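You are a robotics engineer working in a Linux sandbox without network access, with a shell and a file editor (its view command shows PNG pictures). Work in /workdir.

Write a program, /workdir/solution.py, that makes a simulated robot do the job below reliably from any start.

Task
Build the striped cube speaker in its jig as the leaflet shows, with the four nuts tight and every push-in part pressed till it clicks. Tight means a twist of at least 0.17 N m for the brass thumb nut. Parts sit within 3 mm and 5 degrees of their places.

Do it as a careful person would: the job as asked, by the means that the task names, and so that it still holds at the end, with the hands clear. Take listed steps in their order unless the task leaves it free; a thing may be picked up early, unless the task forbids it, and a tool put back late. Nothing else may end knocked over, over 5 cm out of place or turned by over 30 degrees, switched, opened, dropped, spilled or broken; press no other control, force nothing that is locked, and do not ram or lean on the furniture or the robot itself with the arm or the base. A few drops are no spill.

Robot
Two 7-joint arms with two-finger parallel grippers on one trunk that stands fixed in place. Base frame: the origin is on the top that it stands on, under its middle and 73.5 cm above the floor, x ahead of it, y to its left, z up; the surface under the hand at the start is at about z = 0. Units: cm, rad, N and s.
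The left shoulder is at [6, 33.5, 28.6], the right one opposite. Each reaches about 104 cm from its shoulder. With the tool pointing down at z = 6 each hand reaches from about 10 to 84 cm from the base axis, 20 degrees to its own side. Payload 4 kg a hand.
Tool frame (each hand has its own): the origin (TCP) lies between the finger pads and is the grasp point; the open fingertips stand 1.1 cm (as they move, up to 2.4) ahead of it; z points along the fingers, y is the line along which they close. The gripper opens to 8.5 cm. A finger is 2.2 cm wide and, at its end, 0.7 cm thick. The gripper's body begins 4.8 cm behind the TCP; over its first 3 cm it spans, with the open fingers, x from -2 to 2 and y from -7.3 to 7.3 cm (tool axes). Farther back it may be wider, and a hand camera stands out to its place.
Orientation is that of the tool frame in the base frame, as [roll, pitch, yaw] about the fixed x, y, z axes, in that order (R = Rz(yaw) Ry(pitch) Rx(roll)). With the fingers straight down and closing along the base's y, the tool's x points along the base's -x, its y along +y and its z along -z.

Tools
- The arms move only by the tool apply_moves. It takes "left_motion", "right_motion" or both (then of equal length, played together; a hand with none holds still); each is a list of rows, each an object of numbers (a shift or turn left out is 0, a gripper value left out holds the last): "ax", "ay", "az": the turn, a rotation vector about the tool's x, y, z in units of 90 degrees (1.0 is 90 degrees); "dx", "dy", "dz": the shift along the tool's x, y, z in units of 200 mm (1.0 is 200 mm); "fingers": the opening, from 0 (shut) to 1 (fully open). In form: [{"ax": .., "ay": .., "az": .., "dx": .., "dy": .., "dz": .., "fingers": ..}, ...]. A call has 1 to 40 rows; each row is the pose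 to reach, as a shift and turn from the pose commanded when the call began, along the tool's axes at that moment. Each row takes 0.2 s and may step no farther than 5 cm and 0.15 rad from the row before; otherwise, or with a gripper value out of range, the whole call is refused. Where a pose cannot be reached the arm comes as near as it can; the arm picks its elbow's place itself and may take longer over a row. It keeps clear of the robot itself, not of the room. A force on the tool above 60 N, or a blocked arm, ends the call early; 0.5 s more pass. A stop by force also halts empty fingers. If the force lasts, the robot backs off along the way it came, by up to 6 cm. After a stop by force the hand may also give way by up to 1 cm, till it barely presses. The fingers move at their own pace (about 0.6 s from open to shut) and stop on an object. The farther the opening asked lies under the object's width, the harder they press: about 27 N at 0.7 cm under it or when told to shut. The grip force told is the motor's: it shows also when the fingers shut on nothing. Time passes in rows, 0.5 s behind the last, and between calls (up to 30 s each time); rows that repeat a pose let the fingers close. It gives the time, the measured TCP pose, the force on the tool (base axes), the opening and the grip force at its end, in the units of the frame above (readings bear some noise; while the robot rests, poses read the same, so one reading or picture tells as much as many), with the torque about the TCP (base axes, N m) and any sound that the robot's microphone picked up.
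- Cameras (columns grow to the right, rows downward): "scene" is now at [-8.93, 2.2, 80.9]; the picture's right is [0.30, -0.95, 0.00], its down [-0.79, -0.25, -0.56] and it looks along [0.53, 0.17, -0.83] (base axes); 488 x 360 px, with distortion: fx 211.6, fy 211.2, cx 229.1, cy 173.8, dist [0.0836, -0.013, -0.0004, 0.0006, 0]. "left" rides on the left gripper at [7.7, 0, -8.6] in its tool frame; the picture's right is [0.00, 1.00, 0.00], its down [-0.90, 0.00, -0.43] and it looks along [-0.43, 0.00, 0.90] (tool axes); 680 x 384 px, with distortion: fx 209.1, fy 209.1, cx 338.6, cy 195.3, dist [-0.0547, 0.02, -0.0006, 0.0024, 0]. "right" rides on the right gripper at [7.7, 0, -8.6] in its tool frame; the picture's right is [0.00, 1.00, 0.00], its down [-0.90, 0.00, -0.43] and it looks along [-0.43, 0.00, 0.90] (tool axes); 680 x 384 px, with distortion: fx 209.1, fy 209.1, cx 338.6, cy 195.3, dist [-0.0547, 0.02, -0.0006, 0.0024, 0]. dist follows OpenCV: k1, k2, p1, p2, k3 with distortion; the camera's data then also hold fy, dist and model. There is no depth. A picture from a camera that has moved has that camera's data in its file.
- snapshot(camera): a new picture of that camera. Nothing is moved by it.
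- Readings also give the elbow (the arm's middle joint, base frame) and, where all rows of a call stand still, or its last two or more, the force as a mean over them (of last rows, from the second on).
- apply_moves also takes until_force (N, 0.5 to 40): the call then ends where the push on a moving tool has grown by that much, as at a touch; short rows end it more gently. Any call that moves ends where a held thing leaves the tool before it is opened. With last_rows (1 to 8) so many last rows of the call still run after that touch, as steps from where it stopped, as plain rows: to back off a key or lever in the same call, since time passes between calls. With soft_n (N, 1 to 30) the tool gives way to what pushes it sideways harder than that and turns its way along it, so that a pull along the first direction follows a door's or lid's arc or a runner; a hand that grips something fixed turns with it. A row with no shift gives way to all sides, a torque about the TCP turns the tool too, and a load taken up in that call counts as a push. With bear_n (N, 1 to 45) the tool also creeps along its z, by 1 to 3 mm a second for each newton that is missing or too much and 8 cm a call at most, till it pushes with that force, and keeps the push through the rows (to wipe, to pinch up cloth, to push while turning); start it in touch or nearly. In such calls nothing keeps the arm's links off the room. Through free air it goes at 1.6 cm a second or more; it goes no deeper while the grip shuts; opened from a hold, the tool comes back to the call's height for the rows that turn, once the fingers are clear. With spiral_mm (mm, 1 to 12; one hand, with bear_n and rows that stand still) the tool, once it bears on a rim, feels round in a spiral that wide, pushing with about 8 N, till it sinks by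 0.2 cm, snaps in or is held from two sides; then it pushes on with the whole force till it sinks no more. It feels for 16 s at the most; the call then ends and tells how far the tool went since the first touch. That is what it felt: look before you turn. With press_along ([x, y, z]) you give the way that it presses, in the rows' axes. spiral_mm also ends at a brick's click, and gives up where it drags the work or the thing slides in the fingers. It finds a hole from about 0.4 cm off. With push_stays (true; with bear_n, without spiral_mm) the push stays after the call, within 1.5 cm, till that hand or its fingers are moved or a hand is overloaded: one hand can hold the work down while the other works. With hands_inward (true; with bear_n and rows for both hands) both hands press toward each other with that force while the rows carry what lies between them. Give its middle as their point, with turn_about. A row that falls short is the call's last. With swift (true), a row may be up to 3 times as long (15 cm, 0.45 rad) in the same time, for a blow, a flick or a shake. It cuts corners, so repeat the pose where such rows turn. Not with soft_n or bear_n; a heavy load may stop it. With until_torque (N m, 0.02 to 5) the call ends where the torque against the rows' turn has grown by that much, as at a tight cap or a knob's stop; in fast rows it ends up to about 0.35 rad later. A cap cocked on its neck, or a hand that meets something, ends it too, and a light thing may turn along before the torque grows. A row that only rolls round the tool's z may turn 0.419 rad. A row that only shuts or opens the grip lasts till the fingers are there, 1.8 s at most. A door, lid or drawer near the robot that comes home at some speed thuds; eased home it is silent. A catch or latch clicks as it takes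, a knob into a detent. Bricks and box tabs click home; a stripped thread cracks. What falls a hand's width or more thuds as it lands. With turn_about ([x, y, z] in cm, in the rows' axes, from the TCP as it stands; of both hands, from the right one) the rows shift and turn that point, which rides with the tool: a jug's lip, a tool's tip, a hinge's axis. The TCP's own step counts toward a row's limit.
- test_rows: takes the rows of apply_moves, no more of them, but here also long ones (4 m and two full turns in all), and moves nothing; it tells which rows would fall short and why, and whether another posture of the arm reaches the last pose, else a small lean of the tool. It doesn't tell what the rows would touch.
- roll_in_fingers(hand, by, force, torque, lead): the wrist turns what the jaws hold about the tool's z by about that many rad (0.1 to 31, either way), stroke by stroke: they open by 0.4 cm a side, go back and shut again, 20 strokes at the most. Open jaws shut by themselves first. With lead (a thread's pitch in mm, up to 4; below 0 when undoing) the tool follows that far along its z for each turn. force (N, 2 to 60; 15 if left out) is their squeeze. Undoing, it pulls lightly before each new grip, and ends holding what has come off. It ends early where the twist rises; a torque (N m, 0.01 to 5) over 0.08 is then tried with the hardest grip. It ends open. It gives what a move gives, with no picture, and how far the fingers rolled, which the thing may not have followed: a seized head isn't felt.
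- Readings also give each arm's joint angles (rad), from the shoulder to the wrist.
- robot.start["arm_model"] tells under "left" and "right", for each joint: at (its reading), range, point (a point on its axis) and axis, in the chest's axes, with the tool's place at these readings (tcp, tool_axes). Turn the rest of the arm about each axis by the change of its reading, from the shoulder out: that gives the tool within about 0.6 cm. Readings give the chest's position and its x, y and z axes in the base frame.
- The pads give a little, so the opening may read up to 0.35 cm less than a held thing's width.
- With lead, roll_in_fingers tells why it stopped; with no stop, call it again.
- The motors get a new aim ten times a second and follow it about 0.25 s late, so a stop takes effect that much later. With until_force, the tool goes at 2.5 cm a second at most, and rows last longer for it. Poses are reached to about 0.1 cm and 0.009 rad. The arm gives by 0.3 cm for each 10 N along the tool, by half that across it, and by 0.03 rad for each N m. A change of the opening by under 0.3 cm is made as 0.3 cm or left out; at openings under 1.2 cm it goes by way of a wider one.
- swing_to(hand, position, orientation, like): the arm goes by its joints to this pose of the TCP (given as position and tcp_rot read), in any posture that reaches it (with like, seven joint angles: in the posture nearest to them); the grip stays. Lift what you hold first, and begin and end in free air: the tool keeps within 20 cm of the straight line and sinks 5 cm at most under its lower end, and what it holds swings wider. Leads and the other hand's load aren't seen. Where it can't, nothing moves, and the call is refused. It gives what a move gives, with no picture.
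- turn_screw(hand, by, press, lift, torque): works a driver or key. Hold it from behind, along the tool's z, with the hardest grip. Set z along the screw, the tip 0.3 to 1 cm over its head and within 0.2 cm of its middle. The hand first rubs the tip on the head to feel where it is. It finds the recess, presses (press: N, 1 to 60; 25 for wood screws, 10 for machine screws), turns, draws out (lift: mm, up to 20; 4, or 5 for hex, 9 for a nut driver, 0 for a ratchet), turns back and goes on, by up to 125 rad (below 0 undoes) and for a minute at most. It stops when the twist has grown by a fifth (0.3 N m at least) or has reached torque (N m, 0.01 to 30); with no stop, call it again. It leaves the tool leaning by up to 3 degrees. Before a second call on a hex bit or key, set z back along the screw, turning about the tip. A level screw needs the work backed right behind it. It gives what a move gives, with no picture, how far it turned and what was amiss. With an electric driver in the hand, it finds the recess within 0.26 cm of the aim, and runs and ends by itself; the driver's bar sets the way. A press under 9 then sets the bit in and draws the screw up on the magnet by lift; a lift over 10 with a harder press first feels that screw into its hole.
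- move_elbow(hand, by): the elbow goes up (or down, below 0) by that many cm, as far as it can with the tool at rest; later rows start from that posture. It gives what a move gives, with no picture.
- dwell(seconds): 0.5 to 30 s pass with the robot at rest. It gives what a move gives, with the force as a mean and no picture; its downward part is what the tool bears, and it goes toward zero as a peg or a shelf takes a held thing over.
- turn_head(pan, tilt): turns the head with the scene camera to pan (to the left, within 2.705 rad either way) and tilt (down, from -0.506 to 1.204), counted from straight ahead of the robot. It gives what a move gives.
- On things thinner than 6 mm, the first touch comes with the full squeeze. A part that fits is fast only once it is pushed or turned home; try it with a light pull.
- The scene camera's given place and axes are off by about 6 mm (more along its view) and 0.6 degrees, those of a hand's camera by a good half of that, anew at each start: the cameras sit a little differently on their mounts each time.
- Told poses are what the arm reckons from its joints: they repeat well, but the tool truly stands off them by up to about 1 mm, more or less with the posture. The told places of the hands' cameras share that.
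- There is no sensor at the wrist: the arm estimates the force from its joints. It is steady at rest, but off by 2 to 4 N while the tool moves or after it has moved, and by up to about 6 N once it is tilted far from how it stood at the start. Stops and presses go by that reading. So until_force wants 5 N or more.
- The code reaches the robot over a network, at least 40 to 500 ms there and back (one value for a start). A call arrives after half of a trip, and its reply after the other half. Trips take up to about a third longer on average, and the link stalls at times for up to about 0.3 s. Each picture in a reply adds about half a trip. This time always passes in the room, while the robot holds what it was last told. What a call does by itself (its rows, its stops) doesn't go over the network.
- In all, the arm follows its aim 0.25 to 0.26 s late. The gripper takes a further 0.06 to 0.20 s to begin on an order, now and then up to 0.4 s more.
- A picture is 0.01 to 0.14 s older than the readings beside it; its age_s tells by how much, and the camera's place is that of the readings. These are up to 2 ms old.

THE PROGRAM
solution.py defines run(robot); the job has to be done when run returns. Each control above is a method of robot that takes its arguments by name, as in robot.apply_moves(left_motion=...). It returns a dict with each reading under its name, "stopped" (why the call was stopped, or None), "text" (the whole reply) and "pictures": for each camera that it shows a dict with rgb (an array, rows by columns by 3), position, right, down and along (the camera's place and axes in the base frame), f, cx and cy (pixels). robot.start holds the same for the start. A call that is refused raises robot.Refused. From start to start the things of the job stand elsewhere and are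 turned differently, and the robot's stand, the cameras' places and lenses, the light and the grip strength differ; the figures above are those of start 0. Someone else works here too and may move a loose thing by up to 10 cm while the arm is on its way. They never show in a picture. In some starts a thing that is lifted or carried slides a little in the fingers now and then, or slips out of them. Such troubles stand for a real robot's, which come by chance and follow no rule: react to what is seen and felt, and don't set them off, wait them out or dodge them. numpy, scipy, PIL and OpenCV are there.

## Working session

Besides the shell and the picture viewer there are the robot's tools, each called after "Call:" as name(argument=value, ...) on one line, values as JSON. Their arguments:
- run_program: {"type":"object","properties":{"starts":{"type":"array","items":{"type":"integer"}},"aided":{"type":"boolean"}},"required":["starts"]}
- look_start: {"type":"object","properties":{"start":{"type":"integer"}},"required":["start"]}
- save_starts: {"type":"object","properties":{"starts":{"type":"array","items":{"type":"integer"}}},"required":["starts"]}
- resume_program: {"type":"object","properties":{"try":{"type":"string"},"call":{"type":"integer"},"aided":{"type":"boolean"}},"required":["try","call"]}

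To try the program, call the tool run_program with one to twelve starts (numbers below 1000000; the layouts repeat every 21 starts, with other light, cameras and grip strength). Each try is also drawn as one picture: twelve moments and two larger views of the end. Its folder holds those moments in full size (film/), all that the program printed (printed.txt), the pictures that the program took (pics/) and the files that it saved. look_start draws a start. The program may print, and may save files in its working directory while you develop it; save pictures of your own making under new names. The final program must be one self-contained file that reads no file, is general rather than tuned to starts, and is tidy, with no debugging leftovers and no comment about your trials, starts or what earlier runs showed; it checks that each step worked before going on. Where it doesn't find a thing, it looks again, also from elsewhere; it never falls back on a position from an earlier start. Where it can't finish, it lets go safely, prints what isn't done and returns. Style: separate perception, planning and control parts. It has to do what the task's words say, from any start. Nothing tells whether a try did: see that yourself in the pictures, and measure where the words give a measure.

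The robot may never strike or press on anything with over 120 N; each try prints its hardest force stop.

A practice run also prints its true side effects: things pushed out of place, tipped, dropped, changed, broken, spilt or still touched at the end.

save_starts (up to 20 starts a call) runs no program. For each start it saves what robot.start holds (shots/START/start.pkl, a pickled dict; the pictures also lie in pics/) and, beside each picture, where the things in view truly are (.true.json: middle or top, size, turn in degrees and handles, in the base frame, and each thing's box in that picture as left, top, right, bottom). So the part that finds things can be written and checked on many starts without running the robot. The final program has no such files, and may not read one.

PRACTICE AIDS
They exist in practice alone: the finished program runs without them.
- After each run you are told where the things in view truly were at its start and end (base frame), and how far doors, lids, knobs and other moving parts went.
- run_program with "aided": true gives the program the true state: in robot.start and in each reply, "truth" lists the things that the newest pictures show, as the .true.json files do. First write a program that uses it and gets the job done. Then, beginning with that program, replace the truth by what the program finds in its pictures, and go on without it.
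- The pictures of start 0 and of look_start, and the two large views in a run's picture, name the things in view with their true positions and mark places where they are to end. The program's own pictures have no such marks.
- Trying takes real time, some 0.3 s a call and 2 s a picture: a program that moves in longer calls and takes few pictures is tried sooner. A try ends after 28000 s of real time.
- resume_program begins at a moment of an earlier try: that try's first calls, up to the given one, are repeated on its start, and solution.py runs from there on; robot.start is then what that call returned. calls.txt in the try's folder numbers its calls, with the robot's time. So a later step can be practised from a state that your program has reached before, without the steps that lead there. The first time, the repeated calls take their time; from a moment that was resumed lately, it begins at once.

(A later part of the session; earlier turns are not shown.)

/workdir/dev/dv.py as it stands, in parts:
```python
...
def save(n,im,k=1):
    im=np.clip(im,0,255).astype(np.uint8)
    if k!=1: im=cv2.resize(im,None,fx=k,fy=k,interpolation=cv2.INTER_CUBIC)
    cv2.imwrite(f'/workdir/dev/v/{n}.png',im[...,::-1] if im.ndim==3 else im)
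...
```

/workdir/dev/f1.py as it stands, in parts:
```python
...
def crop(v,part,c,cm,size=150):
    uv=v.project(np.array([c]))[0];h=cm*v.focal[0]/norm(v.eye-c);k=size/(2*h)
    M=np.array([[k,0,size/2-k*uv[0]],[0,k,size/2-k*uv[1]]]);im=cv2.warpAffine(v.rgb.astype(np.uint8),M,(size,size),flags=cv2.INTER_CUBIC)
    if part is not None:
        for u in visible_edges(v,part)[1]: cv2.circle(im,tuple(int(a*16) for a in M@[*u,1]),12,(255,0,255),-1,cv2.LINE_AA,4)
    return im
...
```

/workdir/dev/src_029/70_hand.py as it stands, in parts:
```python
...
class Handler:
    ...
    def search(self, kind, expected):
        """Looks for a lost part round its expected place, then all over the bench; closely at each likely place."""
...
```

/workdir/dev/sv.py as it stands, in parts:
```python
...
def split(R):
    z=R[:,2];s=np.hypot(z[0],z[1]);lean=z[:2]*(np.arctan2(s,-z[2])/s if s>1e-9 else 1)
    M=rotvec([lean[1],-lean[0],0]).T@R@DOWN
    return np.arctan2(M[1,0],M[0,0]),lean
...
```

```bash
cd /workdir && python - <<'E'
from PIL import Image, ImageDraw
import glob,os
r='runs/029_start106/pics/'
print(sorted([os.path.basename(f) for f in glob.glob(r+'*_left.png') if int(os.path.basename(f).split('_')[0])>985]))
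ids=[830,846,848,857,863,904,906,979,983,990]
ids+= sorted([int(os.path.basename(f).split('_')[0]) for f in glob.glob(r+'*_left.png') if int(os.path.basename(f).split('_')[0])>990])
W=Image.new('RGB',(4*450,3*380))
for k,i in enumerate(ids[:12]):
    im=Image.open(r+f'{i:03d}_left.png').convert('RGB').crop((220,120,460,323)).resize((450,380),Image.LANCZOS)
    ImageDraw.Draw(im).text((4,4),str(i),fill=(255,0,0))
    W.paste(im,((k%4)*450,(k//4)*380))
W.save('dev/v/a.png')
E
```

```text
['1004_left.png', '1006_left.png', '986_left.png', '988_left.png', '990_left.png']
```

View /workdir/dev/v/a.png

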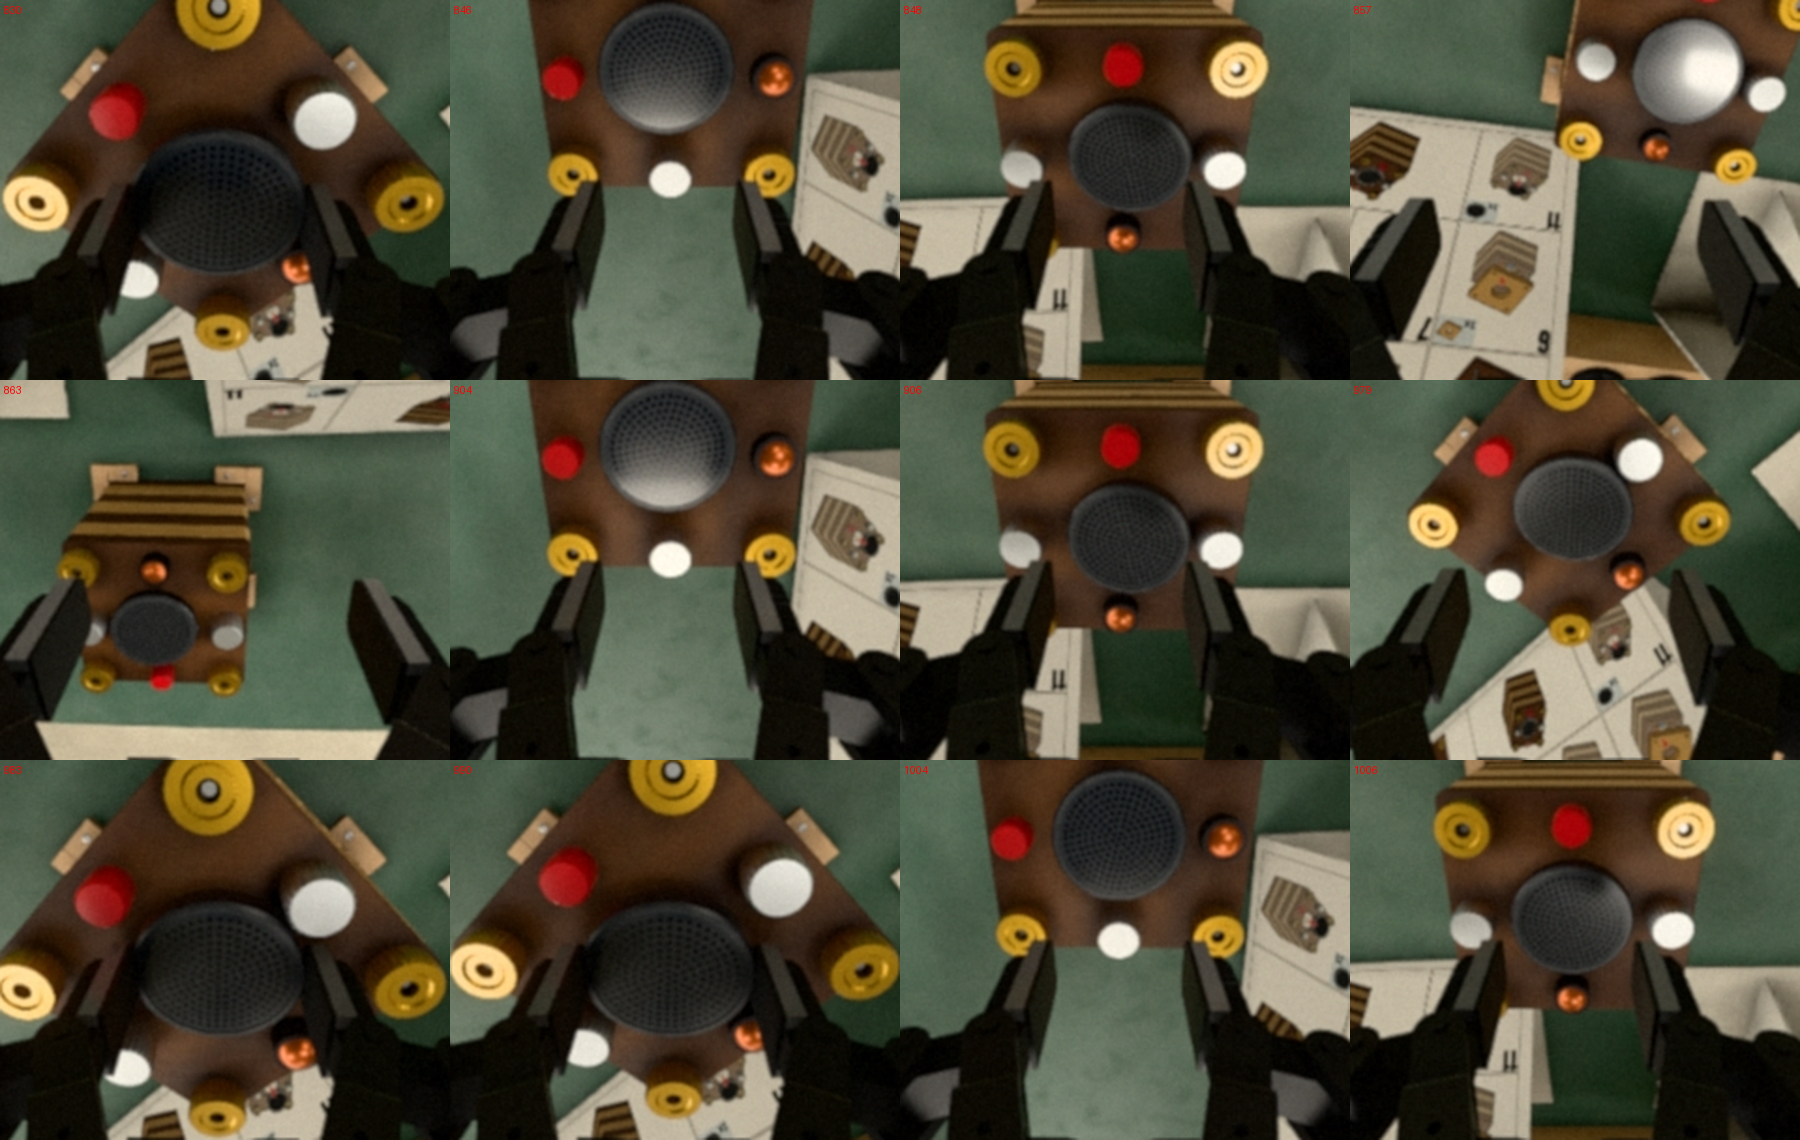

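```bash
cd /workdir && cat dev/G.sh; for r in runs/02[45678]_start*; do [ -f $r/log.txt ] && { echo -n "$(basename $r): "; awk '/transfer grille|transfer black grille/{f=1} f' $r/log.txt | grep -E "take|lowered|spiral|bear|press|inspect|SETBACK" | cut -c1-110 | sed 's/  */ /g' | head -8 | tr '\n' '|' | cut -c1-420; echo; }; done
```

```text
#!/bin/bash
# G.sh run pattern [from to]
grep -E '^ *[0-9]+ +[0-9]+ ' /workdir/runs/$1/log.txt | awk -v a=${3:-0} -v b=${4:-99999} '$1>=a && $1<=b' | grep -E -- "$2" | sed 's/, /,/g; s/TRUTH-est/T/; s/stopped in row//; s/(left hand)//; s/the force on the tool changed.*/FORCE/; s/left_mo=//; s/  */ /g; s/; the commanded pose.*//' | { if [ -z "$Q" ]; then sed 's/ q \[[^]]*\]//'; else cat; fi; } | cut -c1-${W:-170}
024_start51:  676 1614 take grille off [0.0, 0.01, 0.06] agree 0.443 0.002 w 5.710 | 680 1621 lowered grille 0.007 ['']| 681 1623 # apply left_mo=6 bear_n=20 [57.04, 12.04, 14.0] w 5.710 F [-4.8, 1.2, 18.8] T 0.080 q [0.58, 0| 681 1623 bear -0.223 ['snap']| 688 1635 inspect grille [-0.02, -0.05, 0.1] 0.043 agree 0.690 0.866 |

024_start52:  695 1680 take grille off [-0.02, 0.05, 0.03] agree 0.575 0.027 w 5.720 | 701 1689 lowered grille 0.040 ['']| 702 1691 # apply left_mo=6 bear_n=20 [57.06, 12.01, 14.15] w 5.720 F [-7.1, 1.9, 20.3] T -0.030 q [0.5, | 702 1691 bear -0.050 ['']| 708 1701 # apply left_mo=6 bear_n=15 [57.19, 11.93, 15.03] w 4.480 F [-0.9, -0.8, 14.0] T -0.060 q [0.5,| 708 1701 press 15 -0.106 ['', 'snap']| 714 1712 inspect grille [-0.03, 

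024_start53: 
024_start54:  697 1610 take grille off [-0.0, -0.01, 0.07] agree 0.455 0.000 w 5.760 | 701 1617 lowered grille 0.044 ['']| 702 1619 # apply left_mo=6 bear_n=20 [57.08, 11.98, 14.25] w 5.760 F [-8.2, 1.1, 20.4] T -0.120 q [0.53,| 702 1619 bear 0.004 ['']| 708 1628 # apply left_mo=6 bear_n=15 [57.14, 11.94, 15.18] w 4.200 F [-3.8, 1.2, 14.2] T -0.040 q [0.54,| 708 1628 press 15 0.038 ['', '']| 709 1629 # apply left_mo=6 bear_n=25 [

024_start55:  727 1640 take grille off [-0.04, -0.04, 0.01] agree 0.500 0.000 w 5.760 | 731 1647 lowered grille 0.023 ['']| 732 1648 # apply left_mo=6 bear_n=20 [62.06, 11.98, 14.15] w 5.760 F [-8.3, 2.0, 19.1] T 0.510 q [0.44, | 732 1648 bear -0.027 ['']| 738 1658 # apply left_mo=6 bear_n=15 [62.1, 12.0, 15.19] w 4.250 F [-5.0, 2.7, 15.4] T 0.300 q [0.44, 0.| 738 1658 press 15 0.051 ['', '']| 739 1660 # apply left_mo=6 bear_n=25

024_start56:  681 1668 take grille off [0.01, -0.01, 0.04] agree 0.433 0.008 w 5.810 | 685 1675 lowered grille 0.050 ['']| 686 1677 # apply left_mo=6 bear_n=20 [57.03, 11.84, 14.2] w 5.810 F [-5.0, 3.8, 19.6] T 0.230 q [0.6, 0.| 686 1677 bear -0.010 ['']| 692 1687 # apply left_mo=6 bear_n=15 [57.12, 11.87, 15.2] w 4.260 F [-1.2, 2.6, 15.5] T 0.080 q [0.6, 0.| 692 1687 press 15 0.064 ['', '']| 693 1689 # apply left_mo=6 bear_n=25 

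024_start57:  681 1600 take grille off [-0.04, -0.02, -0.03] agree 0.352 0.038 w 5.760 | 685 1608 lowered grille 0.221 ['']| 686 1622 # apply left_mo=6 bear_n=20 spiral_=3 [61.8, 11.82, 14.03] w 5.760 F [1.0, 0.3, 2.1] T -0.020 q| 686 1622 spiral -0.119 stopped in row 6 (left hand): it sank and bears again, or is held from two sides; | 692 1632 inspect grille [-0.15, 0.02, 0.07] 0.047 agree 0.703 0.945 |

024_start58:  723 1790 take grille off [0.01, 0.06, 0.01] agree 0.494 0.000 w 5.770 | 729 1799 lowered grille 0.051 ['']| 730 1801 # apply left_mo=6 bear_n=20 [57.13, 11.99, 14.09] w 5.770 F [-3.4, 0.5, 18.7] T 0.240 q [0.48, | 730 1801 bear -0.089 ['snap']| 737 1814 inspect grille [0.01, -0.06, -0.0] 0.041 agree 0.651 0.906 |

025_start59:  711 1664 take grille off [0.02, 0.03, -0.02] agree 0.404 0.002 w 5.760 | 717 1671 lowered grille 0.028 ['']| 718 1673 # apply left_mo=6 bear_n=20 [67.01, 11.91, 14.1] w 5.760 F [-9.8, 1.7, 20.1] T 0.100 q [0.43, 0| 718 1673 bear -0.052 ['']| 724 1683 # apply left_mo=6 bear_n=15 [67.14, 11.83, 15.2] w 4.200 F [-2.0, -0.7, 13.7] T 0.010 q [0.43, | 724 1683 press 15 0.063 ['', '']| 725 1685 # apply left_mo=6 bear_n=25 

025_start60:  756 1790 take grille off [0.05, 0.1, -0.0] agree 0.345 0.001 w 5.710 | 760 1797 lowered grille 0.038 ['']| 761 1799 # apply left_mo=6 bear_n=20 [56.94, 11.95, 14.05] w 5.710 F [-5.3, 3.3, 18.8] T 0.130 q [0.57, | 761 1799 bear -0.131 ['snap']| 768 1812 inspect grille [-0.05, 0.06, 0.09] 0.025 agree 0.672 0.999 |

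025_start61:  719 1669 take grille off [0.1, -0.03, 0.03] agree 0.500 0.049 w 5.800 | 723 1677 lowered grille 0.084 ['']| 724 1679 # apply left_mo=6 bear_n=20 [57.07, 11.88, 14.25] w 5.800 F [-5.6, 2.1, 20.2] T 0.070 q [0.52, | 724 1679 bear 0.045 ['']| 730 1688 # apply left_mo=6 bear_n=15 [57.25, 11.81, 15.21] w 4.370 F [-0.6, 1.2, 15.0] T -0.060 q [0.51,| 730 1688 press 15 0.069 ['', '']| 731 1690 # apply left_mo=6 bear_n=25 [5

025_start63:  730 1615 take grille off [-0.08, -0.06, 0.05] agree 0.444 0.000 w 5.760 | 738 1623 lowered grille 0.035 ['']| 739 1625 # apply left_mo=6 bear_n=20 [56.97, 11.95, 14.19] w 5.760 F [-5.0, 4.3, 20.1] T 0.210 q [0.56, | 739 1625 bear -0.036 ['']| 745 1634 # apply left_mo=6 bear_n=15 [56.96, 12.01, 15.12] w 4.480 F [-2.4, 0.8, 14.6] T 0.190 q [0.56, | 745 1634 press 15 -0.023 ['', '']| 746 1636 # apply left_mo=6 bear_n=2

025_start64:  700 1614 take grille off [-0.0, 0.03, 0.06] agree 0.360 0.000 w 5.810 | 707 1625 lowered grille 0.135 ['']| 708 1627 # apply left_mo=6 bear_n=20 [56.85, 11.91, 14.33] w 5.810 F [-5.9, 2.5, 20.0] T 0.280 q [0.53, | 708 1627 bear 0.095 ['']| 714 1636 # apply left_mo=6 bear_n=15 [56.99, 11.85, 15.05] w 4.480 F [-0.8, -2.3, 12.8] T 0.070 q [0.53,| 714 1636 press 15 -0.100 ['', 'snap']| 720 1646 inspect grille [-0.01, 0.

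025_start65:  698 1690 take grille off [-0.03, -0.05, 0.03] agree 0.506 0.033 w 5.760 | 702 1697 lowered grille 0.032 ['']| 703 1698 # apply left_mo=6 bear_n=20 [56.99, 11.91, 14.09] w 5.760 F [-7.0, 2.6, 19.6] T 0.190 q [0.52, | 703 1698 bear -0.107 ['snap']| 710 1711 inspect grille [-0.03, 0.0, 0.17] 0.026 agree 0.679 0.926 |

025_start66:  681 1659 take grille off [-0.07, 0.02, 0.06] agree 0.455 0.000 w 5.730 | 685 1667 lowered grille 0.079 ['']| 686 1669 # apply left_mo=6 bear_n=20 [62.02, 12.05, 14.28] w 5.730 F [-5.1, 0.3, 20.4] T -0.060 q [0.47,| 686 1669 bear 0.050 ['']| 692 1678 # apply left_mo=6 bear_n=15 [61.97, 11.98, 15.17] w 4.130 F [-2.9, 2.1, 15.3] T 0.040 q [0.47, | 692 1678 press 15 0.031 ['', '']| 693 1680 # apply left_mo=6 bear_n=25 [

025_start67:  741 1766 take grille off [-0.0, 0.0, -0.01] agree 0.506 0.000 w 5.810 | 747 1775 lowered grille 0.016 ['']| 748 1777 # apply left_mo=6 bear_n=20 [56.91, 11.77, 14.09] w 5.810 F [-8.9, 1.4, 19.8] T 0.150 q [0.56, | 748 1777 bear -0.064 ['']| 754 1786 # apply left_mo=6 bear_n=15 [57.09, 11.72, 15.13] w 4.250 F [-3.8, 0.9, 15.1] T 0.020 q [0.56, | 754 1786 press 15 -0.003 ['', '']| 755 1788 # apply left_mo=6 bear_n=25 

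025_start68:  772 1812 take grille off [-0.01, -0.06, 0.09] agree 0.544 0.010 w 5.810 | 776 1820 lowered grille 0.148 ['']| 777 1821 # apply left_mo=6 bear_n=20 [57.09, 12.1, 14.32] w 5.760 F [-6.6, 0.3, 19.4] T -0.020 q [0.4, 0| 777 1821 bear 0.058 ['']| 783 1832 # apply left_mo=6 bear_n=15 [57.16, 11.97, 15.19] w 3.480 F [-2.7, -1.9, 14.4] T -0.080 q [0.41| 783 1832 press 15 0.047 ['', 'snap']| 789 1843 inspect grille [0.0, -0.

025_start69:  723 1824 take grille off [0.07, -0.02, 0.05] agree 0.580 0.030 w 5.800 | 727 1833 lowered grille 0.047 ['']| 728 1835 # apply left_mo=6 bear_n=20 [56.99, 11.86, 14.22] w 5.800 F [-6.0, 2.5, 19.9] T 0.290 q [0.58, | 728 1835 bear -0.003 ['']| 734 1846 # apply left_mo=6 bear_n=15 [57.14, 11.87, 15.19] w 4.280 F [-2.6, -0.4, 15.5] T -0.030 q [0.58| 734 1846 press 15 0.047 ['', '']| 735 1848 # apply left_mo=6 bear_n=25 

026_start70:  927 1822 take grille off [-0.05, -0.04, -0.03] agree 0.471 0.040 w 5.760 | 930 1827 SETBACK it slipped out of the fingers | 954 1882 take grille off [-0.04, -0.05, 0.07] agree 0.568 0.024 w 5.760 | 958 1891 lowered grille 0.107 ['']| 959 1892 # apply left_mo=6 bear_n=20 [57.27, 12.21, 14.31] w 5.760 F [-6.5, 0.8, 20.7] T 0.020 q [0.49, | 959 1892 bear 0.057 ['']| 965 1903 # apply left_mo=6 bear_n=15 [57.27, 12.18, 1

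026_start71: 
026_start72: 1227 2608 take grille off [0.03, -0.02, 0.04] agree 0.483 0.000 w 5.750 |1233 2621 lowered grille 0.052 ['']|1234 2623 # apply left_mo=6 bear_n=20 [57.04, 11.93, 14.08] w 5.750 F [-3.7, 0.2, 18.1] T 0.150 q [0.29, |1234 2623 bear -0.138 ['snap']|1241 2637 inspect grille [0.03, -0.01, 0.11] 0.025 agree 0.707 0.918 |

026_start73: 
026_start74: 
026_start75:  986 1934 take grille off [-0.01, -0.05, -0.01] agree 0.567 0.120 w 5.760 | 989 1939 SETBACK it slipped out of the fingers |1011 1988 take grille off [-0.07, 0.04, 0.09] agree 0.539 0.112 w 5.810 |1015 1996 lowered grille 0.037 ['']|1016 1998 # apply left_mo=6 bear_n=20 [57.11, 12.14, 14.2] w 5.810 F [-7.3, 3.6, 21.4] T 0.150 q [0.48, 0|1016 1998 bear -0.063 ['']|1022 2008 # apply left_mo=6 bear_n=15 [57.26, 12.04, 1

027_start76:  849 1737 take grille off [0.02, 0.08, 0.09] agree 0.562 0.027 w 5.750 | 853 1745 lowered grille 0.012 ['']| 854 1747 # apply left_mo=6 bear_n=20 [62.1, 12.04, 14.09] w 5.750 F [-5.4, 2.5, 19.5] T -0.130 q [0.49, | 854 1747 bear -0.167 ['snap']| 861 1760 inspect grille [0.01, -0.02, 0.11] 0.024 agree 0.721 0.567 |

027_start77: 
027_start78: 1111 2156 take grille off [0.05, 0.0, 0.04] agree 0.494 0.008 w 5.760 |1114 2161 SETBACK it slipped out of the fingers |1138 2213 take grille off [0.06, -0.08, -0.01] agree 0.544 0.004 w 5.800 |1149 2226 take grille off [-0.03, -0.08, 0.06] agree 0.461 0.018 w 5.800 |1155 2233 lowered grille 0.203 ['']|1156 2250 # apply left_mo=6 bear_n=20 spiral_=3 [62.16, 12.01, 14.32] w 5.800 F [2.4, 11.0, 9.3] T 0.320 |1156 2250 

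027_start79: 
027_start80: 
028_start81: 1093 2052 take grille off [0.05, -0.06, -0.02] agree 0.523 0.017 w 5.710 |1096 2057 SETBACK it slipped out of the fingers |1120 2106 take grille off [-0.02, -0.06, -0.03] agree 0.494 0.006 w 5.780 |1126 2113 lowered grille 0.066 ['']|1127 2115 # apply left_mo=6 bear_n=20 [57.23, 11.95, 14.16] w 5.780 F [-7.0, 4.3, 19.9] T 0.070 q [0.6, 0|1127 2115 bear 0.016 ['']|1133 2124 # apply left_mo=6 bear_n=15 [57.26, 11.9, 15

028_start82:  906 1755 take grille off [-0.07, -0.05, 0.06] agree 0.511 0.001 w 5.780 | 909 1762 SETBACK it slipped out of the fingers | 928 1807 # apply left_mo=6 bear_n=15 [57.36, 11.9, 15.21] w 4.190 F [-1.2, 0.3, 14.6] T 0.020 q [0.49, 0| 928 1807 press 15 0.022 ['', '']| 929 1809 # apply left_mo=6 bear_n=25 [57.34, 11.92, 15.13] w 4.190 F [-4.5, 2.1, 24.8] T 0.080 q [0.49, | 929 1809 press 25 -0.058 ['', '', 'snap']| 935 182

028_start84:  989 2087 take grille off [-0.1, 0.03, 0.01] agree 0.506 0.005 w 5.760 | 993 2095 lowered grille 0.076 ['']| 994 2097 # apply left_mo=6 bear_n=20 [57.07, 11.86, 14.08] w 5.760 F [-8.5, 5.0, 18.4] T 0.200 q [0.52, | 994 2097 bear -0.114 ['snap']|1001 2111 inspect grille [0.03, 0.04, 0.08] 0.026 agree 0.650 0.896 |

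028_start85:  892 1694 take grille off [-0.04, -0.04, 0.06] agree 0.600 0.020 w 5.810 | 901 1707 lowered grille 0.062 ['']| 902 1709 # apply left_mo=6 bear_n=20 [57.08, 12.1, 14.21] w 5.810 F [-5.7, 2.4, 20.1] T 0.250 q [0.43, 0| 902 1709 bear -0.028 ['']| 908 1719 # apply left_mo=6 bear_n=15 [57.17, 11.95, 15.2] w 4.220 F [0.2, -1.6, 13.7] T 0.080 q [0.43, 0| 908 1719 press 15 0.057 ['', '']| 909 1721 # apply left_mo=6 bear_n=25

028_start86: 1161 2156 take grille off [0.02, 0.0, -0.04] agree 0.409 0.000 w 5.800 |1164 2162 SETBACK it slipped out of the fingers |1183 2203 # apply left_mo=6 bear_n=15 [57.03, 11.93, 15.13] w 4.480 F [-2.5, 0.1, 14.6] T 0.130 q [0.49, |1183 2203 press 15 -0.026 ['', '']|1184 2205 # apply left_mo=6 bear_n=25 [57.13, 11.85, 15.08] w 4.200 F [-2.4, 0.7, 23.8] T -0.160 q [0.49,|1184 2205 press 25 -0.076 ['', '', 'snap']|1190 2215
```

```bash
cd /workdir && cat runs/02[345678]_start*/log.txt | grep -E " press " | grep -E "snap|click" | awk '{for(i=1;i<=NF;i++) if($i=="press") print $(i+1)}' | sort -n | uniq -c; grep -n "GRILLE" -B1 -A6 src/20_parts*.py | head -60
```

```text
      5 15
     45 25
232-              tones=("grey", "pale", "dark", "dun"), marks=rims_below((1.9, 0)), slant=0.31)
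233:GRILLE = disc("grille", 2.9, 1.2, [circle(2.8, 1.12), circle(2.44, 1.22), circle(2.92, 0.42, underside=True)],
234-              [(band(0, 2.6), "grey", True)], 0.5, tender=4.4,
235-              solids=[np.vstack([drum(2.9, 0.4, 1.0), drum(2.44, 1.0, 1.28)]), drum(2.4, 0, 0.4)],
236-              tones=("grey", "dark"), marks=rims_below((2.4, 0), (2.9, 0.42)))
237-NUT = disc("thumb nut", 1.2, 1.4, [cylinder(1.14, 1.38, 0.35), circle(0.3, 1.36)],
238-           [(band(0.5, 1.1), "brass", True)], 0.35, solids=[drum(1.18, 0.35, 1.4), drum(0.68, 0, 0.35)],
239-           marks=[circle(0.68, 1.38), *rims_below((0.3, 0), (0.68, 0), (1.14, 0.37))])
--
248-KIT = {BASE: 1, BIRCH_RING: 2, WALNUT_RING: 2, BOARD: 1, FRONT: 1, DRIVER: 1, BATTERY: 1, PORT: 1, FELT: 1,
249:       GRILLE: 1, NUT: 4, BUTTON: 1, TWEETER: 1, KNOB: 2, AMPLIFIER: 1}
250-PLATES = [kind for kind in KIT if kind.half[0] == HALF_PLATE]
251-
252-
253-@dataclass(eq=False)
254-class Part:
255-    """A part that stands level on its underside, or is held nearly so."""
```

```bash
cd /workdir && W=260 dev/G.sh 027_start78 '.' 1140 1260 | grep -vE "# snapshot|# apply left_mo=[0-9]+ \[" | cut -c1-260 | head -50; echo ----; W=300 dev/G.sh 024_start57 '.' 678 693 | cut -c1-300
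```

```text
1140 2215 # apply 3 [58.15,26.24,3.55] w 5.800 F [1.4,-1.4,1.0] T 0.120 
1141 2216 # apply 3 until_f=6.0 [58.19,26.17,2.42] w 5.800 F [2.6,-0.8,2.6] T 0.180 
1142 2218 # apply 1 [58.17,26.16,2.29] w 6.840 F [2.2,-0.7,1.3] T 0.150 
1143 2219 # apply 4 [58.34,26.58,4.15] w 6.840 F [0.4,-0.5,-1.2] T 0.180 
1143 2219 transfer grille [58.02,25.99] merit 1.450 drop 0.000 turn -0.785 at [0.0,0.0,2.48]
1144 2221 # apply 6 [57.98,25.93,8.96] w 6.840 F [0.8,0.4,0.8] T 0.220 
1145 2221 confirm grille 0.732 0.064
1146 2222 # apply 3 [58.23,25.74,4.44] w 6.840 F [1.2,0.3,1.6] T 0.290 
1147 2224 # apply 5 until_f=6.0 [58.24,25.81,2.52] w 6.840 F [1.0,0.5,1.7] T 0.220 
1148 2226 # apply 1 [58.23,25.76,2.54] w 5.800 F [1.0,0.6,1.9] T 0.220 
1149 2226 take grille off [-0.03,-0.08,0.06] agree 0.461 0.018 w 5.800 
1150 2227 # apply 3 [58.25,25.78,4.0] w 5.800 F [1.5,-0.3,-0.2] T 0.210 
1151 2230 # apply 14 [62.15,11.94,15.33] w 5.800 F [1.0,0.6,0.9] T 0.310 
1152 2230 hold moved [0.0,0.0,0.0] [-0.0,0.0,-0.0] agree 0.494 0.494 
1152 2230 misfit 0.116 0.362 0.006
1153 2232 # apply 2 [62.2,12.07,14.99] w 5.800 F [0.7,0.9,1.3] T 0.270 
1154 2232 hold moved [0.0,0.0,0.0] [-0.0,0.0,-0.0] agree 0.517 0.517 
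1154 2232 misfit 0.052 0.040 0.005
1155 2233 # apply 3 until_f=6.0 [62.29,12.06,14.44] w 5.800 F [1.0,0.8,1.4] T 0.290 3 : FORCE
1155 2233 lowered grille 0.203 ['']
1156 2250 MOVED amplifier module [59.4,11.9,2.1] [0.0,-0.1,-0.1] tilt 0
1156 2250 # apply 6 bear_n=20 spiral_=3 [62.16,12.01,14.32] w 5.800 F [2.4,11.0,9.3] T 0.320 
1156 2250 spiral 0.083 None ['']
1157 2252 # apply 1 [62.15,12.02,14.34] w 6.340 F [2.1,1.9,0.3] T 0.160 
1158 2253 # apply 4 [61.82,11.27,15.55] w 6.340 F [2.6,0.9,-0.4] T 0.140 
1159 2255 # apply 3 [62.2,12.0,16.18] w 6.340 F [1.5,-1.5,0.1] T 0.120 
1160 2256 # apply 3 [62.07,12.03,16.44] w 4.430 F [2.1,-0.4,0.9] T 0.230 
1161 2257 # apply 4 until_f=6.0 [62.19,11.98,15.43] w 4.430 F [1.1,-0.3,3.6] T 0.110 4 : FORCE
1162 2260 # apply 6 bear_n=15 [62.29,11.93,15.35] w 4.460 F [-0.7,1.0,14.1] T 0.260 
1162 2260 press 15 0.198 ['','']
1163 2262 # apply 6 bear_n=25 [62.4,11.85,15.35] w 4.360 F [-2.1,1.0,25.0] T 0.320 
1163 2262 press 25 0.198 ['','','']
1164 2264 # apply 6 bear_n=35 [62.37,12.03,15.42] w 4.430 F [0.8,0.2,2.7] T 0.220 5 : the held thing left the tool
1164 2264 press 35 0.268 ['','','','']
1165 2266 # apply 6 bear_n=45 [62.58,11.94,15.0] w 4.900 F [-4.3,3.8,36.3] T 0.170 
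1165 2266 press 45 -0.152 ['','','','','']
1166 2268 # apply 3 [62.61,11.87,15.29] w 4.460 F [2.1,1.1,16.9] T 0.270 
1167 2270 # apply 3 [62.33,11.94,15.36] w 4.390 F [1.6,-0.8,2.4] T 0.230 3 : the held thing left the tool
1168 2271 # apply 3 [62.51,11.92,16.51] w 4.390 F [1.0,0.6,0.6] T 0.100 
1169 2274 # apply 12 [59.23,12.09,19.83] w 4.390 F [2.9,0.2,0.3] T 0.150 
1171 2279 # apply 20 [62.09,12.97,19.88] w 4.390 F [0.0,0.2,-0.1] T 0.220 
1172 2279 inspect grille [-0.1,0.16,0.19] 0.064 agree 0.692 0.940 
1172 2279 SETBACK it didn't click 
1173 2281 # apply 4 [62.14,13.02,22.34] w 4.390 F [1.2,0.5,-1.3] T 0.280 
1174 2285 # apply 20 [59.1,11.93,20.72] w 4.390 F [1.5,0.3,1.7] T 0.120 
1175 2286 # apply 1 [59.1,11.94,20.71] w 8.530 F [1.8,0.5,1.7] T 0.170 
1177 2291 # apply 19 [62.03,13.0,20.64] w 8.530 F [1.1,0.1,1.5] T 0.190 
1179 2295 # apply 7 [67.54,9.56,24.83] w 8.530 F [1.2,0.9,1.5] T 0.240 
1181 2299 # apply 15 [74.39,7.81,24.84] w 8.530 F [1.2,0.7,-0.1] T 0.260 
1183 2303 # apply 15 [75.54,6.76,24.88] w 8.530 F [2.0,0.5,0.4] T 0.200 
----
 678 1597 # apply 3 [58.48,23.9,4.53] w 6.800 F [0.6,-0.4,2.0] T 0.040 
 679 1598 # apply 5 until_f=6.0 [58.45,23.84,2.46] w 6.800 F [0.7,-0.3,3.7] T -0.130 
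 680 1600 # apply 1 [58.42,23.84,2.46] w 5.760 F [0.4,-0.3,3.5] T -0.130 
 681 1600 take grille off [-0.04,-0.02,-0.03] agree 0.352 0.038 w 5.760 
 682 1602 # apply 3 [58.43,23.85,3.95] w 5.760 F [0.8,-0.7,1.2] T -0.080 
 683 1606 # apply 17 [62.12,12.0,15.24] w 5.760 F [0.6,0.0,1.6] T 0.030 
 684 1606 hold moved [0.0,-0.0,0.0] [0.0,-0.0,-0.0] agree 0.477 0.477 
 684 1606 misfit 0.058 0.404 0.004
 685 1608 # apply 4 until_f=6.0 [62.23,11.99,14.37] w 5.760 F [0.3,-0.1,3.4] T 0.040 4 : FORCE
 685 1608 lowered grille 0.221 ['']
 686 1622 # apply 6 bear_n=20 spiral_=3 [61.8,11.82,14.03] w 5.760 F [1.0,0.3,2.1] T -0.020 snap 6 : it sank and bears again,or is held from two sides
 686 1622 spiral -0.119 6 : it sank and bears again,or is held from two sides
 687 1623 # apply 1 [61.79,11.82,14.02] w 6.320 F [0.8,0.2,1.4] T -0.010 
 688 1624 # apply 4 [61.8,11.88,15.85] w 6.320 F [0.9,-0.2,0.3] T -0.090 
 689 1628 # apply 12 [59.11,11.94,19.8] w 6.320 F [1.8,-0.5,1.5] T -0.100 
 691 1632 # apply 19 [62.15,12.89,19.71] w 6.320 F [0.2,-0.5,2.0] T -0.030 
 692 1632 inspect grille [-0.15,0.02,0.07] 0.047 agree 0.703 0.945 
 693 1636 # apply 14 [39.95,26.05,29.93] w 6.320 F [1.4,-0.6,1.7] T -0.110 
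```

```bash
cd /workdir && python - <<'E'
import re,glob,collections,numpy as np
G=collections.defaultdict(list)
for f in sorted(glob.glob('runs/02[3-8]_start*/log.txt')):
    L=[l for l in open(f) if re.match(r' *\d+ +\d+ ',l) and '#' not in l]
    for i,l in enumerate(L):
        m=re.search(r'lowered ([a-z ]+?) (-?\d+\.\d+)',l)
        if m:
            seq=[]
            for k in L[i+1:i+12]:
                w=k.split()[2]
                if w in('spiral','bear','press'): seq.append(w[0]+('!' if 'snap' in k else ''))
                if w=='SETBACK': seq.append('X')
                if w in('inspect',): 
                    nx=L[L.index(k)+1] if L.index(k)+1<len(L) else ''
                    if 'SETBACK' in nx: seq.append('X')
                    break
            G[m.group(1)].append((float(m.group(2)),''.join(seq)))
for k,v in G.items():
    if 'ring' in k or 'nut' in k or 'board' in k or 'front' in k: continue
    print(k,len(v),' '.join(f'{g:.2f}{s}' for g,s in sorted(v)))
E
```

```text
amplifier 32 0.07b! 0.10b! 0.10b! 0.11b! 0.12b! 0.12b! 0.12b! 0.13b! 0.13b! 0.13b! 0.13b! 0.13b! 0.13b! 0.13bpp! 0.13b! 0.14b! 0.14b! 0.14b! 0.14b! 0.14b! 0.15b! 0.15bpp! 0.15 0.18b! 0.26bpp! 0.28b! 0.37b! 0.40b! 0.42bpp! 0.48s! 0.58s! 0.63s!
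battery 33 0.02 0.09b! 0.10bpp! 0.11bpp! 0.12b! 0.12b! 0.13b! 0.13bpp! 0.14b! 0.14b! 0.14 0.15b! 0.15bpp! 0.15b! 0.15bpp! 0.15bpp! 0.16b! 0.16 0.17bpp! 0.30b! 0.34bpp! 0.36b! 0.36bpp! 0.37bpp! 0.38b! 0.39b! 0.39b! 0.40b! 0.40b! 0.41b! 0.42bpp! 0.45bpp! 0.48s!
felt damper 32 -0.03 -0.01 -0.01 0.02 0.02 0.03 0.27 0.30 0.85 0.96 1.20 1.22 1.28 1.28 1.31 1.32 1.33 1.34 1.34 1.34 1.35 1.36 1.39 1.39 1.41 1.41 1.42 1.44 1.44 1.44 1.50s 1.54s
port tube 34 0.08b! 0.09b! 0.10b! 0.10b! 0.11b! 0.11b! 0.12b! 0.12b! 0.13b! 0.13b! 0.13b! 0.14b! 0.19b! 0.21b! 0.26 0.33 0.42bpp! 0.46b! 0.46b! 0.46b! 0.47b! 0.47b! 0.47b! 0.48b! 0.48sp! 0.48s! 0.49s! 0.49s! 0.49s! 0.49s! 0.49sp! 0.54s! 0.59s! 1.36sX
cone driver 30 -0.04 -0.04 -0.04 -0.03 -0.03 -0.03 -0.02 -0.02 -0.01 -0.01 -0.01 -0.01 -0.01 -0.01 -0.01 -0.00 -0.00 -0.00 -0.00 0.00 0.00 0.01 0.01 0.01 0.01 0.01 0.02 0.02 0.04 0.09
button 28 0.04b! 0.06b! 0.07b! 0.08b! 0.08b! 0.08b! 0.09b! 0.09b! 0.09b! 0.09b! 0.09b! 0.09b! 0.09b! 0.09b! 0.09b! 0.10b! 0.10b! 0.10b! 0.10b! 0.11b! 0.12b! 0.12b! 0.14b! 0.15b! 0.15b! 0.16b! 0.21b! 0.56b!
knob 55 -0.13b! 0.01b! 0.03b! 0.04b! 0.06b! 0.06b! 0.06bpp! 0.07b! 0.07bpp! 0.08b! 0.08b! 0.08b! 0.08bpp! 0.08b! 0.09b! 0.09b! 0.09b! 0.10b! 0.10b! 0.10b! 0.10b! 0.11b! 0.11b! 0.12b! 0.12b! 0.12b! 0.12b! 0.14bpp! 0.14b! 0.46 0.52b! 0.52bpp! 0.52bpp! 0.53bpp! 0.54b! 0.54b! 0.54b! 0.55b! 0.55b! 0.55b! 0.55b! 0.55b! 0.56bpp! 0.57b! 0.57b 0.58b! 0.59b! 0.59b! 0.60b! 0.60b! 0.60bpp! 0.62b! 0.62b! 0.64bpp! 0.65bpp!
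tweeter 27 -0.02b! 0.02b! 0.06b! 0.06b! 0.08b! 0.08b! 0.08b! 0.08b! 0.08b! 0.08b! 0.09b! 0.09b! 0.10b! 0.10b! 0.11b! 0.11b! 0.11b! 0.11b! 0.12b! 0.12b! 0.12b! 0.12b! 0.13b! 0.13b! 0.13b! 0.15b! 0.16b!
grille 25 0.01b! 0.01b! 0.02bpp! 0.02bpp! 0.03bpp! 0.03b! 0.04bpp!X 0.04bpp! 0.04b! 0.04bp! 0.04bpp! 0.05bpp!X 0.05bpp! 0.05b! 0.05b! 0.06bpp! 0.07bpp! 0.08b! 0.08bpp! 0.08bpp! 0.11bpp! 0.14bp! 0.15bp! 0.20sppppX 0.22s!
```

```bash
cd /workdir && cat src/30_view*.py; sed -n 1,200p src/34_fit*.py; grep -n "def make_out" -A30 src/36_search*.py
```

```text
# ======================================================================================
# Perception: pictures of the hand camera.
# ======================================================================================

TABLE_X, TABLE_Y = (4.0, 116.0), (-2.0, 44.0)
UNSEEN = -1000.0


class Camera:
    """What all pictures share: where the camera is told to be on the hand, how it truly sits
    against that, and the table's colour."""

    def __init__(self):
        self.in_tool = CAMERA_IN_TOOL
        self.mount = np.eye(4)
        self.table_colour = None


class View:
    """One picture with its camera pose and a mask of the pixels that the hand hides."""

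    def __init__(self, camera, picture, reading, opening):
        self.camera, self.reading = camera, reading
        self.rgb = np.asarray(picture["rgb"], np.float32)
        self.focal = np.array([picture["f"], picture["fy"]])
        self.middle = np.array([picture["cx"], picture["cy"]])
        self.distortion = picture["dist"]
        axes = np.array([picture["right"], picture["down"], picture["along"]]).T
        self.told = pose_of(picture["position"], Rotation.from_matrix(axes).as_rotvec())
        self.opening = opening
        self.hidden = self._hand_mask()
        self.tone = self._tones()

    @property
    def pose(self):
        return self.told @ self.camera.mount

    @property
    def tool(self):
        """The tool's pose, finer than the arm's own reading of it."""
        return self.told @ inverse(self.camera.in_tool)

    @property
    def eye(self):
        return self.pose[:3, 3]

    def project(self, points, pose=None):
        """Pixel coordinates of points in the base frame; far outside where they can't be seen."""
        local = apply(inverse(self.pose if pose is None else pose), points)
        depth = np.maximum(local[..., 2], 1e-3)
        x, y = local[..., 0] / depth, local[..., 1] / depth
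        k1, k2, p1, p2, k3 = self.distortion
        r2 = np.minimum(x * x + y * y, 6.0)
        scale = 1 + r2 * (k1 + r2 * (k2 + r2 * k3))
        u = x * scale + 2 * p1 * x * y + p2 * (r2 + 2 * x * x)
        v = y * scale + 2 * p2 * x * y + p1 * (r2 + 2 * y * y)
        pixels = np.stack([u, v], -1) * self.focal + self.middle
        pixels[r2 >= 6.0] = UNSEEN
        return pixels

    def shows(self, pixels):
        """Whether these pixels lie in the picture and clear of the hand."""
        rows, columns = self.hidden.shape
        u, v = np.round(pixels[..., 0]).astype(int), np.round(pixels[..., 1]).astype(int)
        return ~self.hidden[np.clip(v, 0, rows - 1), np.clip(u, 0, columns - 1)]

    @staticmethod
    def sample(image, pixels, how=cv2.INTER_LINEAR):
        """The image's values at a two-dimensional array of pixel coordinates."""
        return cv2.remap(image, pixels.astype(np.float32), None, how)

    def silhouette(self, part):
        """A mask of the pixels that the part covers."""
        def outline(points):
            mask, pixels = np.zeros(self.hidden.shape, np.uint8), self.project(apply(part.pose, points))
            pixels = pixels[pixels[:, 0] != UNSEEN]
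            if len(pixels) > 2:
                cv2.fillConvexPoly(mask, cv2.convexHull(np.round(pixels).astype(np.int32)), 1)
            return mask
        kind = part.kind
        mask = outline(np.vstack([kind.outline, kind.outline + kind.height * UP]))
        if kind.hole:
            mask &= ~(outline(circle(kind.hole, 0)[:, :3]) & outline(circle(kind.hole, kind.height)[:, :3]))
        return mask

    def _hand_mask(self):
        mask = np.zeros(self.rgb.shape[:2], np.uint8)
        to_camera = inverse(self.camera.in_tool @ self.camera.mount)
        for hull in finger_hulls(self.opening):
            local = apply(to_camera, hull)
            pixels = local[:, :2] / local[:, 2:] * self.focal + self.middle
            cv2.fillConvexPoly(mask, cv2.convexHull(np.round(pixels).astype(np.int32)), 1)
        mask[-45:] = mask[:2] = mask[:, :2] = mask[:, -2:] = 1
        return cv2.dilate(mask, np.ones((5, 5), np.uint8)).astype(bool)

    def _tones(self):
        """Per pixel: lightness, redness and blueness as log ratios to the green table's."""
        logs = np.log(self.rgb + 10)
        grid = corners(np.arange(*TABLE_X, 0.7), np.arange(*TABLE_Y, 0.7), [0])
        pixels = self.project(grid)
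        pixels = pixels[self.shows(pixels)].astype(int)
        seen = logs[pixels[:, 1], pixels[:, 0]]
        green = seen[(seen[:, 1] > seen[:, 0] + 0.08) & (seen[:, 1] > seen[:, 2] - 0.03)]
        if len(green) > 150 or self.camera.table_colour is None:
            self.camera.table_colour = np.median(green, axis=0)
        r, g, b = np.moveaxis(logs - self.camera.table_colour, -1, 0)
        return np.stack([(r + g + b) / 3, r - g, b - g], -1).astype(np.float32)
# ======================================================================================
# Perception: exact poses, by fitting the parts' edges to the pictures.
# ======================================================================================

# How far a pose may be off beforehand: shifts along and turns about x, y, z.
LYING = (1.0, 1.0, 0.003, 0.0003, 0.0003, 0.3)
FREE = (0.5, 0.5, 0.5, 0.1, 0.1, 0.1)
TUMBLED = (0.5, 0.5, 0.5, 0.3, 0.3, 0.3)
UPRIGHT = (0.3, 0.3, 0.3, 0.003, 0.003, 0.1)
SLIDING = (0.01, 0.01, 0.4, 0.003, 0.003, 0.01)
FIXED = (1e-5,) * 6
LOOSE_MOUNT = (0.5, 0.5, 0.5, 0.01, 0.01, 0.01)


def visible_edges(view, part):
    """The edge points that face the camera: in space, in the picture, and their normals there."""
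    pose = part.pose
    edges = part.edges(apply(inverse(pose), view.eye))
    points = apply(pose, edges[:, :3])
    pixels = view.project(points)
    sight = view.eye - points
    keep = view.shows(pixels) & (np.sum(edges[:, 6:] @ pose[:3, :3].T * sight, 1) > 0.12 * norm(sight, 1))
    points, pixels = points[keep], pixels[keep]
    along = view.project(points + 0.01 * edges[keep, 3:6] @ pose[:3, :3].T) - pixels
    return points, pixels, along[:, ::-1] * (1, -1) / (norm(along, 1)[:, None] + 1e-12)


def edge_offsets(view, pixels, normals, reach):
    """How far along each normal the picture has an edge, in pixels; NaN where it has none."""
    steps = np.arange(-reach - 1, reach + 1.01, 0.5)
    profile = view.sample(view.rgb, pixels[:, None] + steps[:, None] * normals[:, None], cv2.INTER_CUBIC)
    slope, steps = norm(profile[:, 2:] - profile[:, :-2], 2), steps[2:-2]
    before, here, after = slope[:, :-2], slope[:, 1:-1], slope[:, 2:]
    merit = ((here >= after) & (here > before) & (here > 5)) * np.sqrt(here) * np.exp(-0.5 * (steps / reach) ** 2)
    pick = np.arange(len(pixels)), merit.argmax(1)
    bend = np.minimum(before[pick] - 2 * here[pick] + after[pick], -1e-6)
    return np.where(merit[pick] > 0, steps[pick[1]] + 0.25 * (before[pick] - after[pick]) / bend, np.nan)


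def edge_equations(view, part, reach):
    """Weighted linear equations in a small move of the part (6) and of the camera mount (6)."""
    points, pixels, normals = visible_edges(view, part)
    if len(points) < 6:
        return np.zeros((0, 12)), np.zeros(0)
    offsets = np.nan_to_num(edge_offsets(view, pixels, normals, reach), nan=99.0)
    gradient = np.stack([np.sum((view.project(points + 0.01 * axis) - pixels) * normals, 1) / 0.01
                         for axis in np.eye(3)], 1)
    columns = []
    for frame, sign in ((pose_of(part.pose[:3, 3]), 1), (view.pose, -1)):
        columns += [sign * gradient @ frame[:3, :3], sign * np.cross(points - frame[:3, 3], gradient) @ frame[:3, :3]]
    weights = (offsets < 99) / np.sqrt(1 + (offsets / (0.3 * reach)) ** 2) / 0.7
    return np.hstack(columns) * weights[:, None], offsets * weights


def fit_poses(parts, views, slack=LYING, reaches=(3, 2, 1.5, 1.5), mount_slack=FIXED):
    """Moves the parts, and the camera mount as far as it has slack, onto the edges in the views."""
    camera = views[0].camera
    stiffness = 1 / np.array([*slack] * len(parts) + [*mount_slack]) ** 2
    moved = np.zeros(len(stiffness))
    for reach in np.repeat(reaches, 2):
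        normal, pull = np.diag(stiffness), -stiffness * moved
        for index, part in enumerate(parts):
            unknowns = np.r_[6 * index:6 * index + 6, -6:0]
            for view in views:
                rows, offsets = edge_equations(view, part, reach)
                normal[np.ix_(unknowns, unknowns)] += rows.T @ rows
                pull[unknowns] += rows.T @ offsets
        step = np.linalg.solve(normal, pull)
        moved += step
        for part, move in zip(parts, step.reshape(-1, 6)):
            part.pose = pose_of(part.pose[:3, 3] + move[:3], move[3:]) @ shifted(part.pose, -part.pose[:3, 3])
        camera.mount = camera.mount @ pose_of(step[-6:-3], step[-3:])


def refit(part, views, slack, reaches=(5, 3, 2, 1.5)):
    """A copy of the part, moved onto the edges in the views."""
    copy = part.at(part.pose)
    fit_poses([copy], views, slack, reaches)
    return copy


def agreement(part, views, within=0.7):
    """The share of the visible edge points that lie on an edge of the pictures."""
    hits = []
    for view in views:
        _, pixels, normals = visible_edges(view, part)
        if len(pixels):
            hits += list(abs(edge_offsets(view, pixels, normals, 1.5)) < within)
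    return np.sum(hits) / max(len(hits), 0.25 * len(part.kind.edges))


def settle_on_edges(part, views, span=0.72, step=0.12):
    """Tries all level shifts within the span and takes the one with most edge under the outline."""
    shifts = corners(*[np.arange(-span, span + step / 2, step)] * 2, [0])
    merit = np.zeros(len(shifts))
    for view in views:
        points, _, normals = visible_edges(view, part)
        if len(points):
            pixels = view.project(points + shifts[:, None])
            inside, outside = (view.sample(view.rgb, pixels + side * normals) for side in (0.6, -0.6))
            slope = norm(inside - outside, 2)
            merit += np.sum(slope / (slope + 25), 1)
    part.pose = shifted(part.pose, shifts[merit.argmax()])


def refine_lying(part, views, quarters=True):
    """Fits a part that lies level, and returns how well the pictures then agree with it.
    With `quarters` it is also open which side of a square part is which."""
    views = [view for view in views if off_plumb(view, part.pose) < 1.0]
    if not views:
        return 0.0
    turns = {PI: (0, -0.12, 0.12), 2 * PI: np.arange(4 if quarters else 1) * PI / 2}.get(part.kind.period, [0])
    options = [Part(part.kind, part.pose @ flat_pose(0, 0, 0, turn)) for turn in turns]
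    for option in options:
        settle_on_edges(option, views)
        fit_poses([option], views)
        option.score = agreement(option, views)
    best = max(options, key=lambda option: option.score)
    part.pose = best.pose
    return best.score


def off_plumb(view, pose):
    sight = view.eye - pose[:3, 3]
    return np.arctan2(norm(sight[:2]), sight[2])


def recognise(top_view, kind, count):
    """Up to `count` parts of this kind for which both the colours and the edges fit."""
    found = top_view.find(kind, count + 6)
    found = [part for rank, part in enumerate(found) if rank < count or part.score > 0.4 * found[count - 1].score]
    for part in found:
        edges = refine_lying(part, top_view.views)
        part.score *= edges * (edges > kind.clarity)
    return sorted((part for part in found if part.score > 0.1), key=lambda part: -part.score)[:count]
137:def make_out(guess, views, known, expected):
138-    """The part near this guess, in the pose that agrees best with the views, and with that as its score; or None.
139-    The two ends of a part on its side look much alike, so there the expected pose has a say."""
140-    kind = guess.kind
141-    box = np.clip(guess.centre + np.array([[-1], [1]]) * (kind.radius + kind.height / 2 + 2.5), *BENCH)
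142-    poses = ColourVolume(kind, views, known, box, 0.3 if kind.hole else 0.15).best_poses()
143-    options = [guess] + distinct(poses, 7, 0.3 + 0.12 * kind.radius)
144-    options += [Fallen(kind, pose_of(poses[0].centre - kind.middle))] * (not kind.period)
145-    options = [option for part in options for option in look_alikes(part)]
146-    leaning = [refit(option, views, TUMBLED) for option in options]
147-    resting = [refit(at_rest(option, known), views, LYING) for option in options + leaning]
148-    resting.append(refit(Fallen(kind, expected), views, UPRIGHT))
149-    for option in leaning + resting:
150-        as_expected = option.pose[:2, 2] @ expected[:2, 2] > 0.6
151-        option.score = edge_evidence(option, views) * (0.8 if option in leaning else 1) * (1.3 if as_expected else 1)
152-        if kind is AMPLIFIER and shows_its_top(option, views):  # its fins offer edges to any pose
153-            option.score = 0
154-    best = max(leaning + resting, key=lambda option: option.score)
155-    dbg('made out', kind.name, best.centre, 'tilt', round(np.degrees(tilt_of(best.pose))), 'fill', poses[0].score, 'ev', best.score, 'agree', agreement(best, views), truth_of(best))  #dbg
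156-    coloured = poses[0].score > (0.12 if kind.hole else 0.3) or colour_share(best, views) > 0.4
157-    if not coloured or best.score < 20 or agreement(best, views) < 0.5 or overlaps(best, known):
158-        return None
159-    upright = best.turned((0, PI, 0)) if kind.reversible and tilt_of(best.pose) > PI / 2 else best
160-    pose = upright.spun_towards(expected).pose
161-    if tilt_of(pose) < (0.03 if kind.hole else 0.08):
162-        return Part(kind, flat_pose(*pose[:3, 3], yaw_of(pose)), best.score)
163-    return Fallen(kind, pose, best.score)
```

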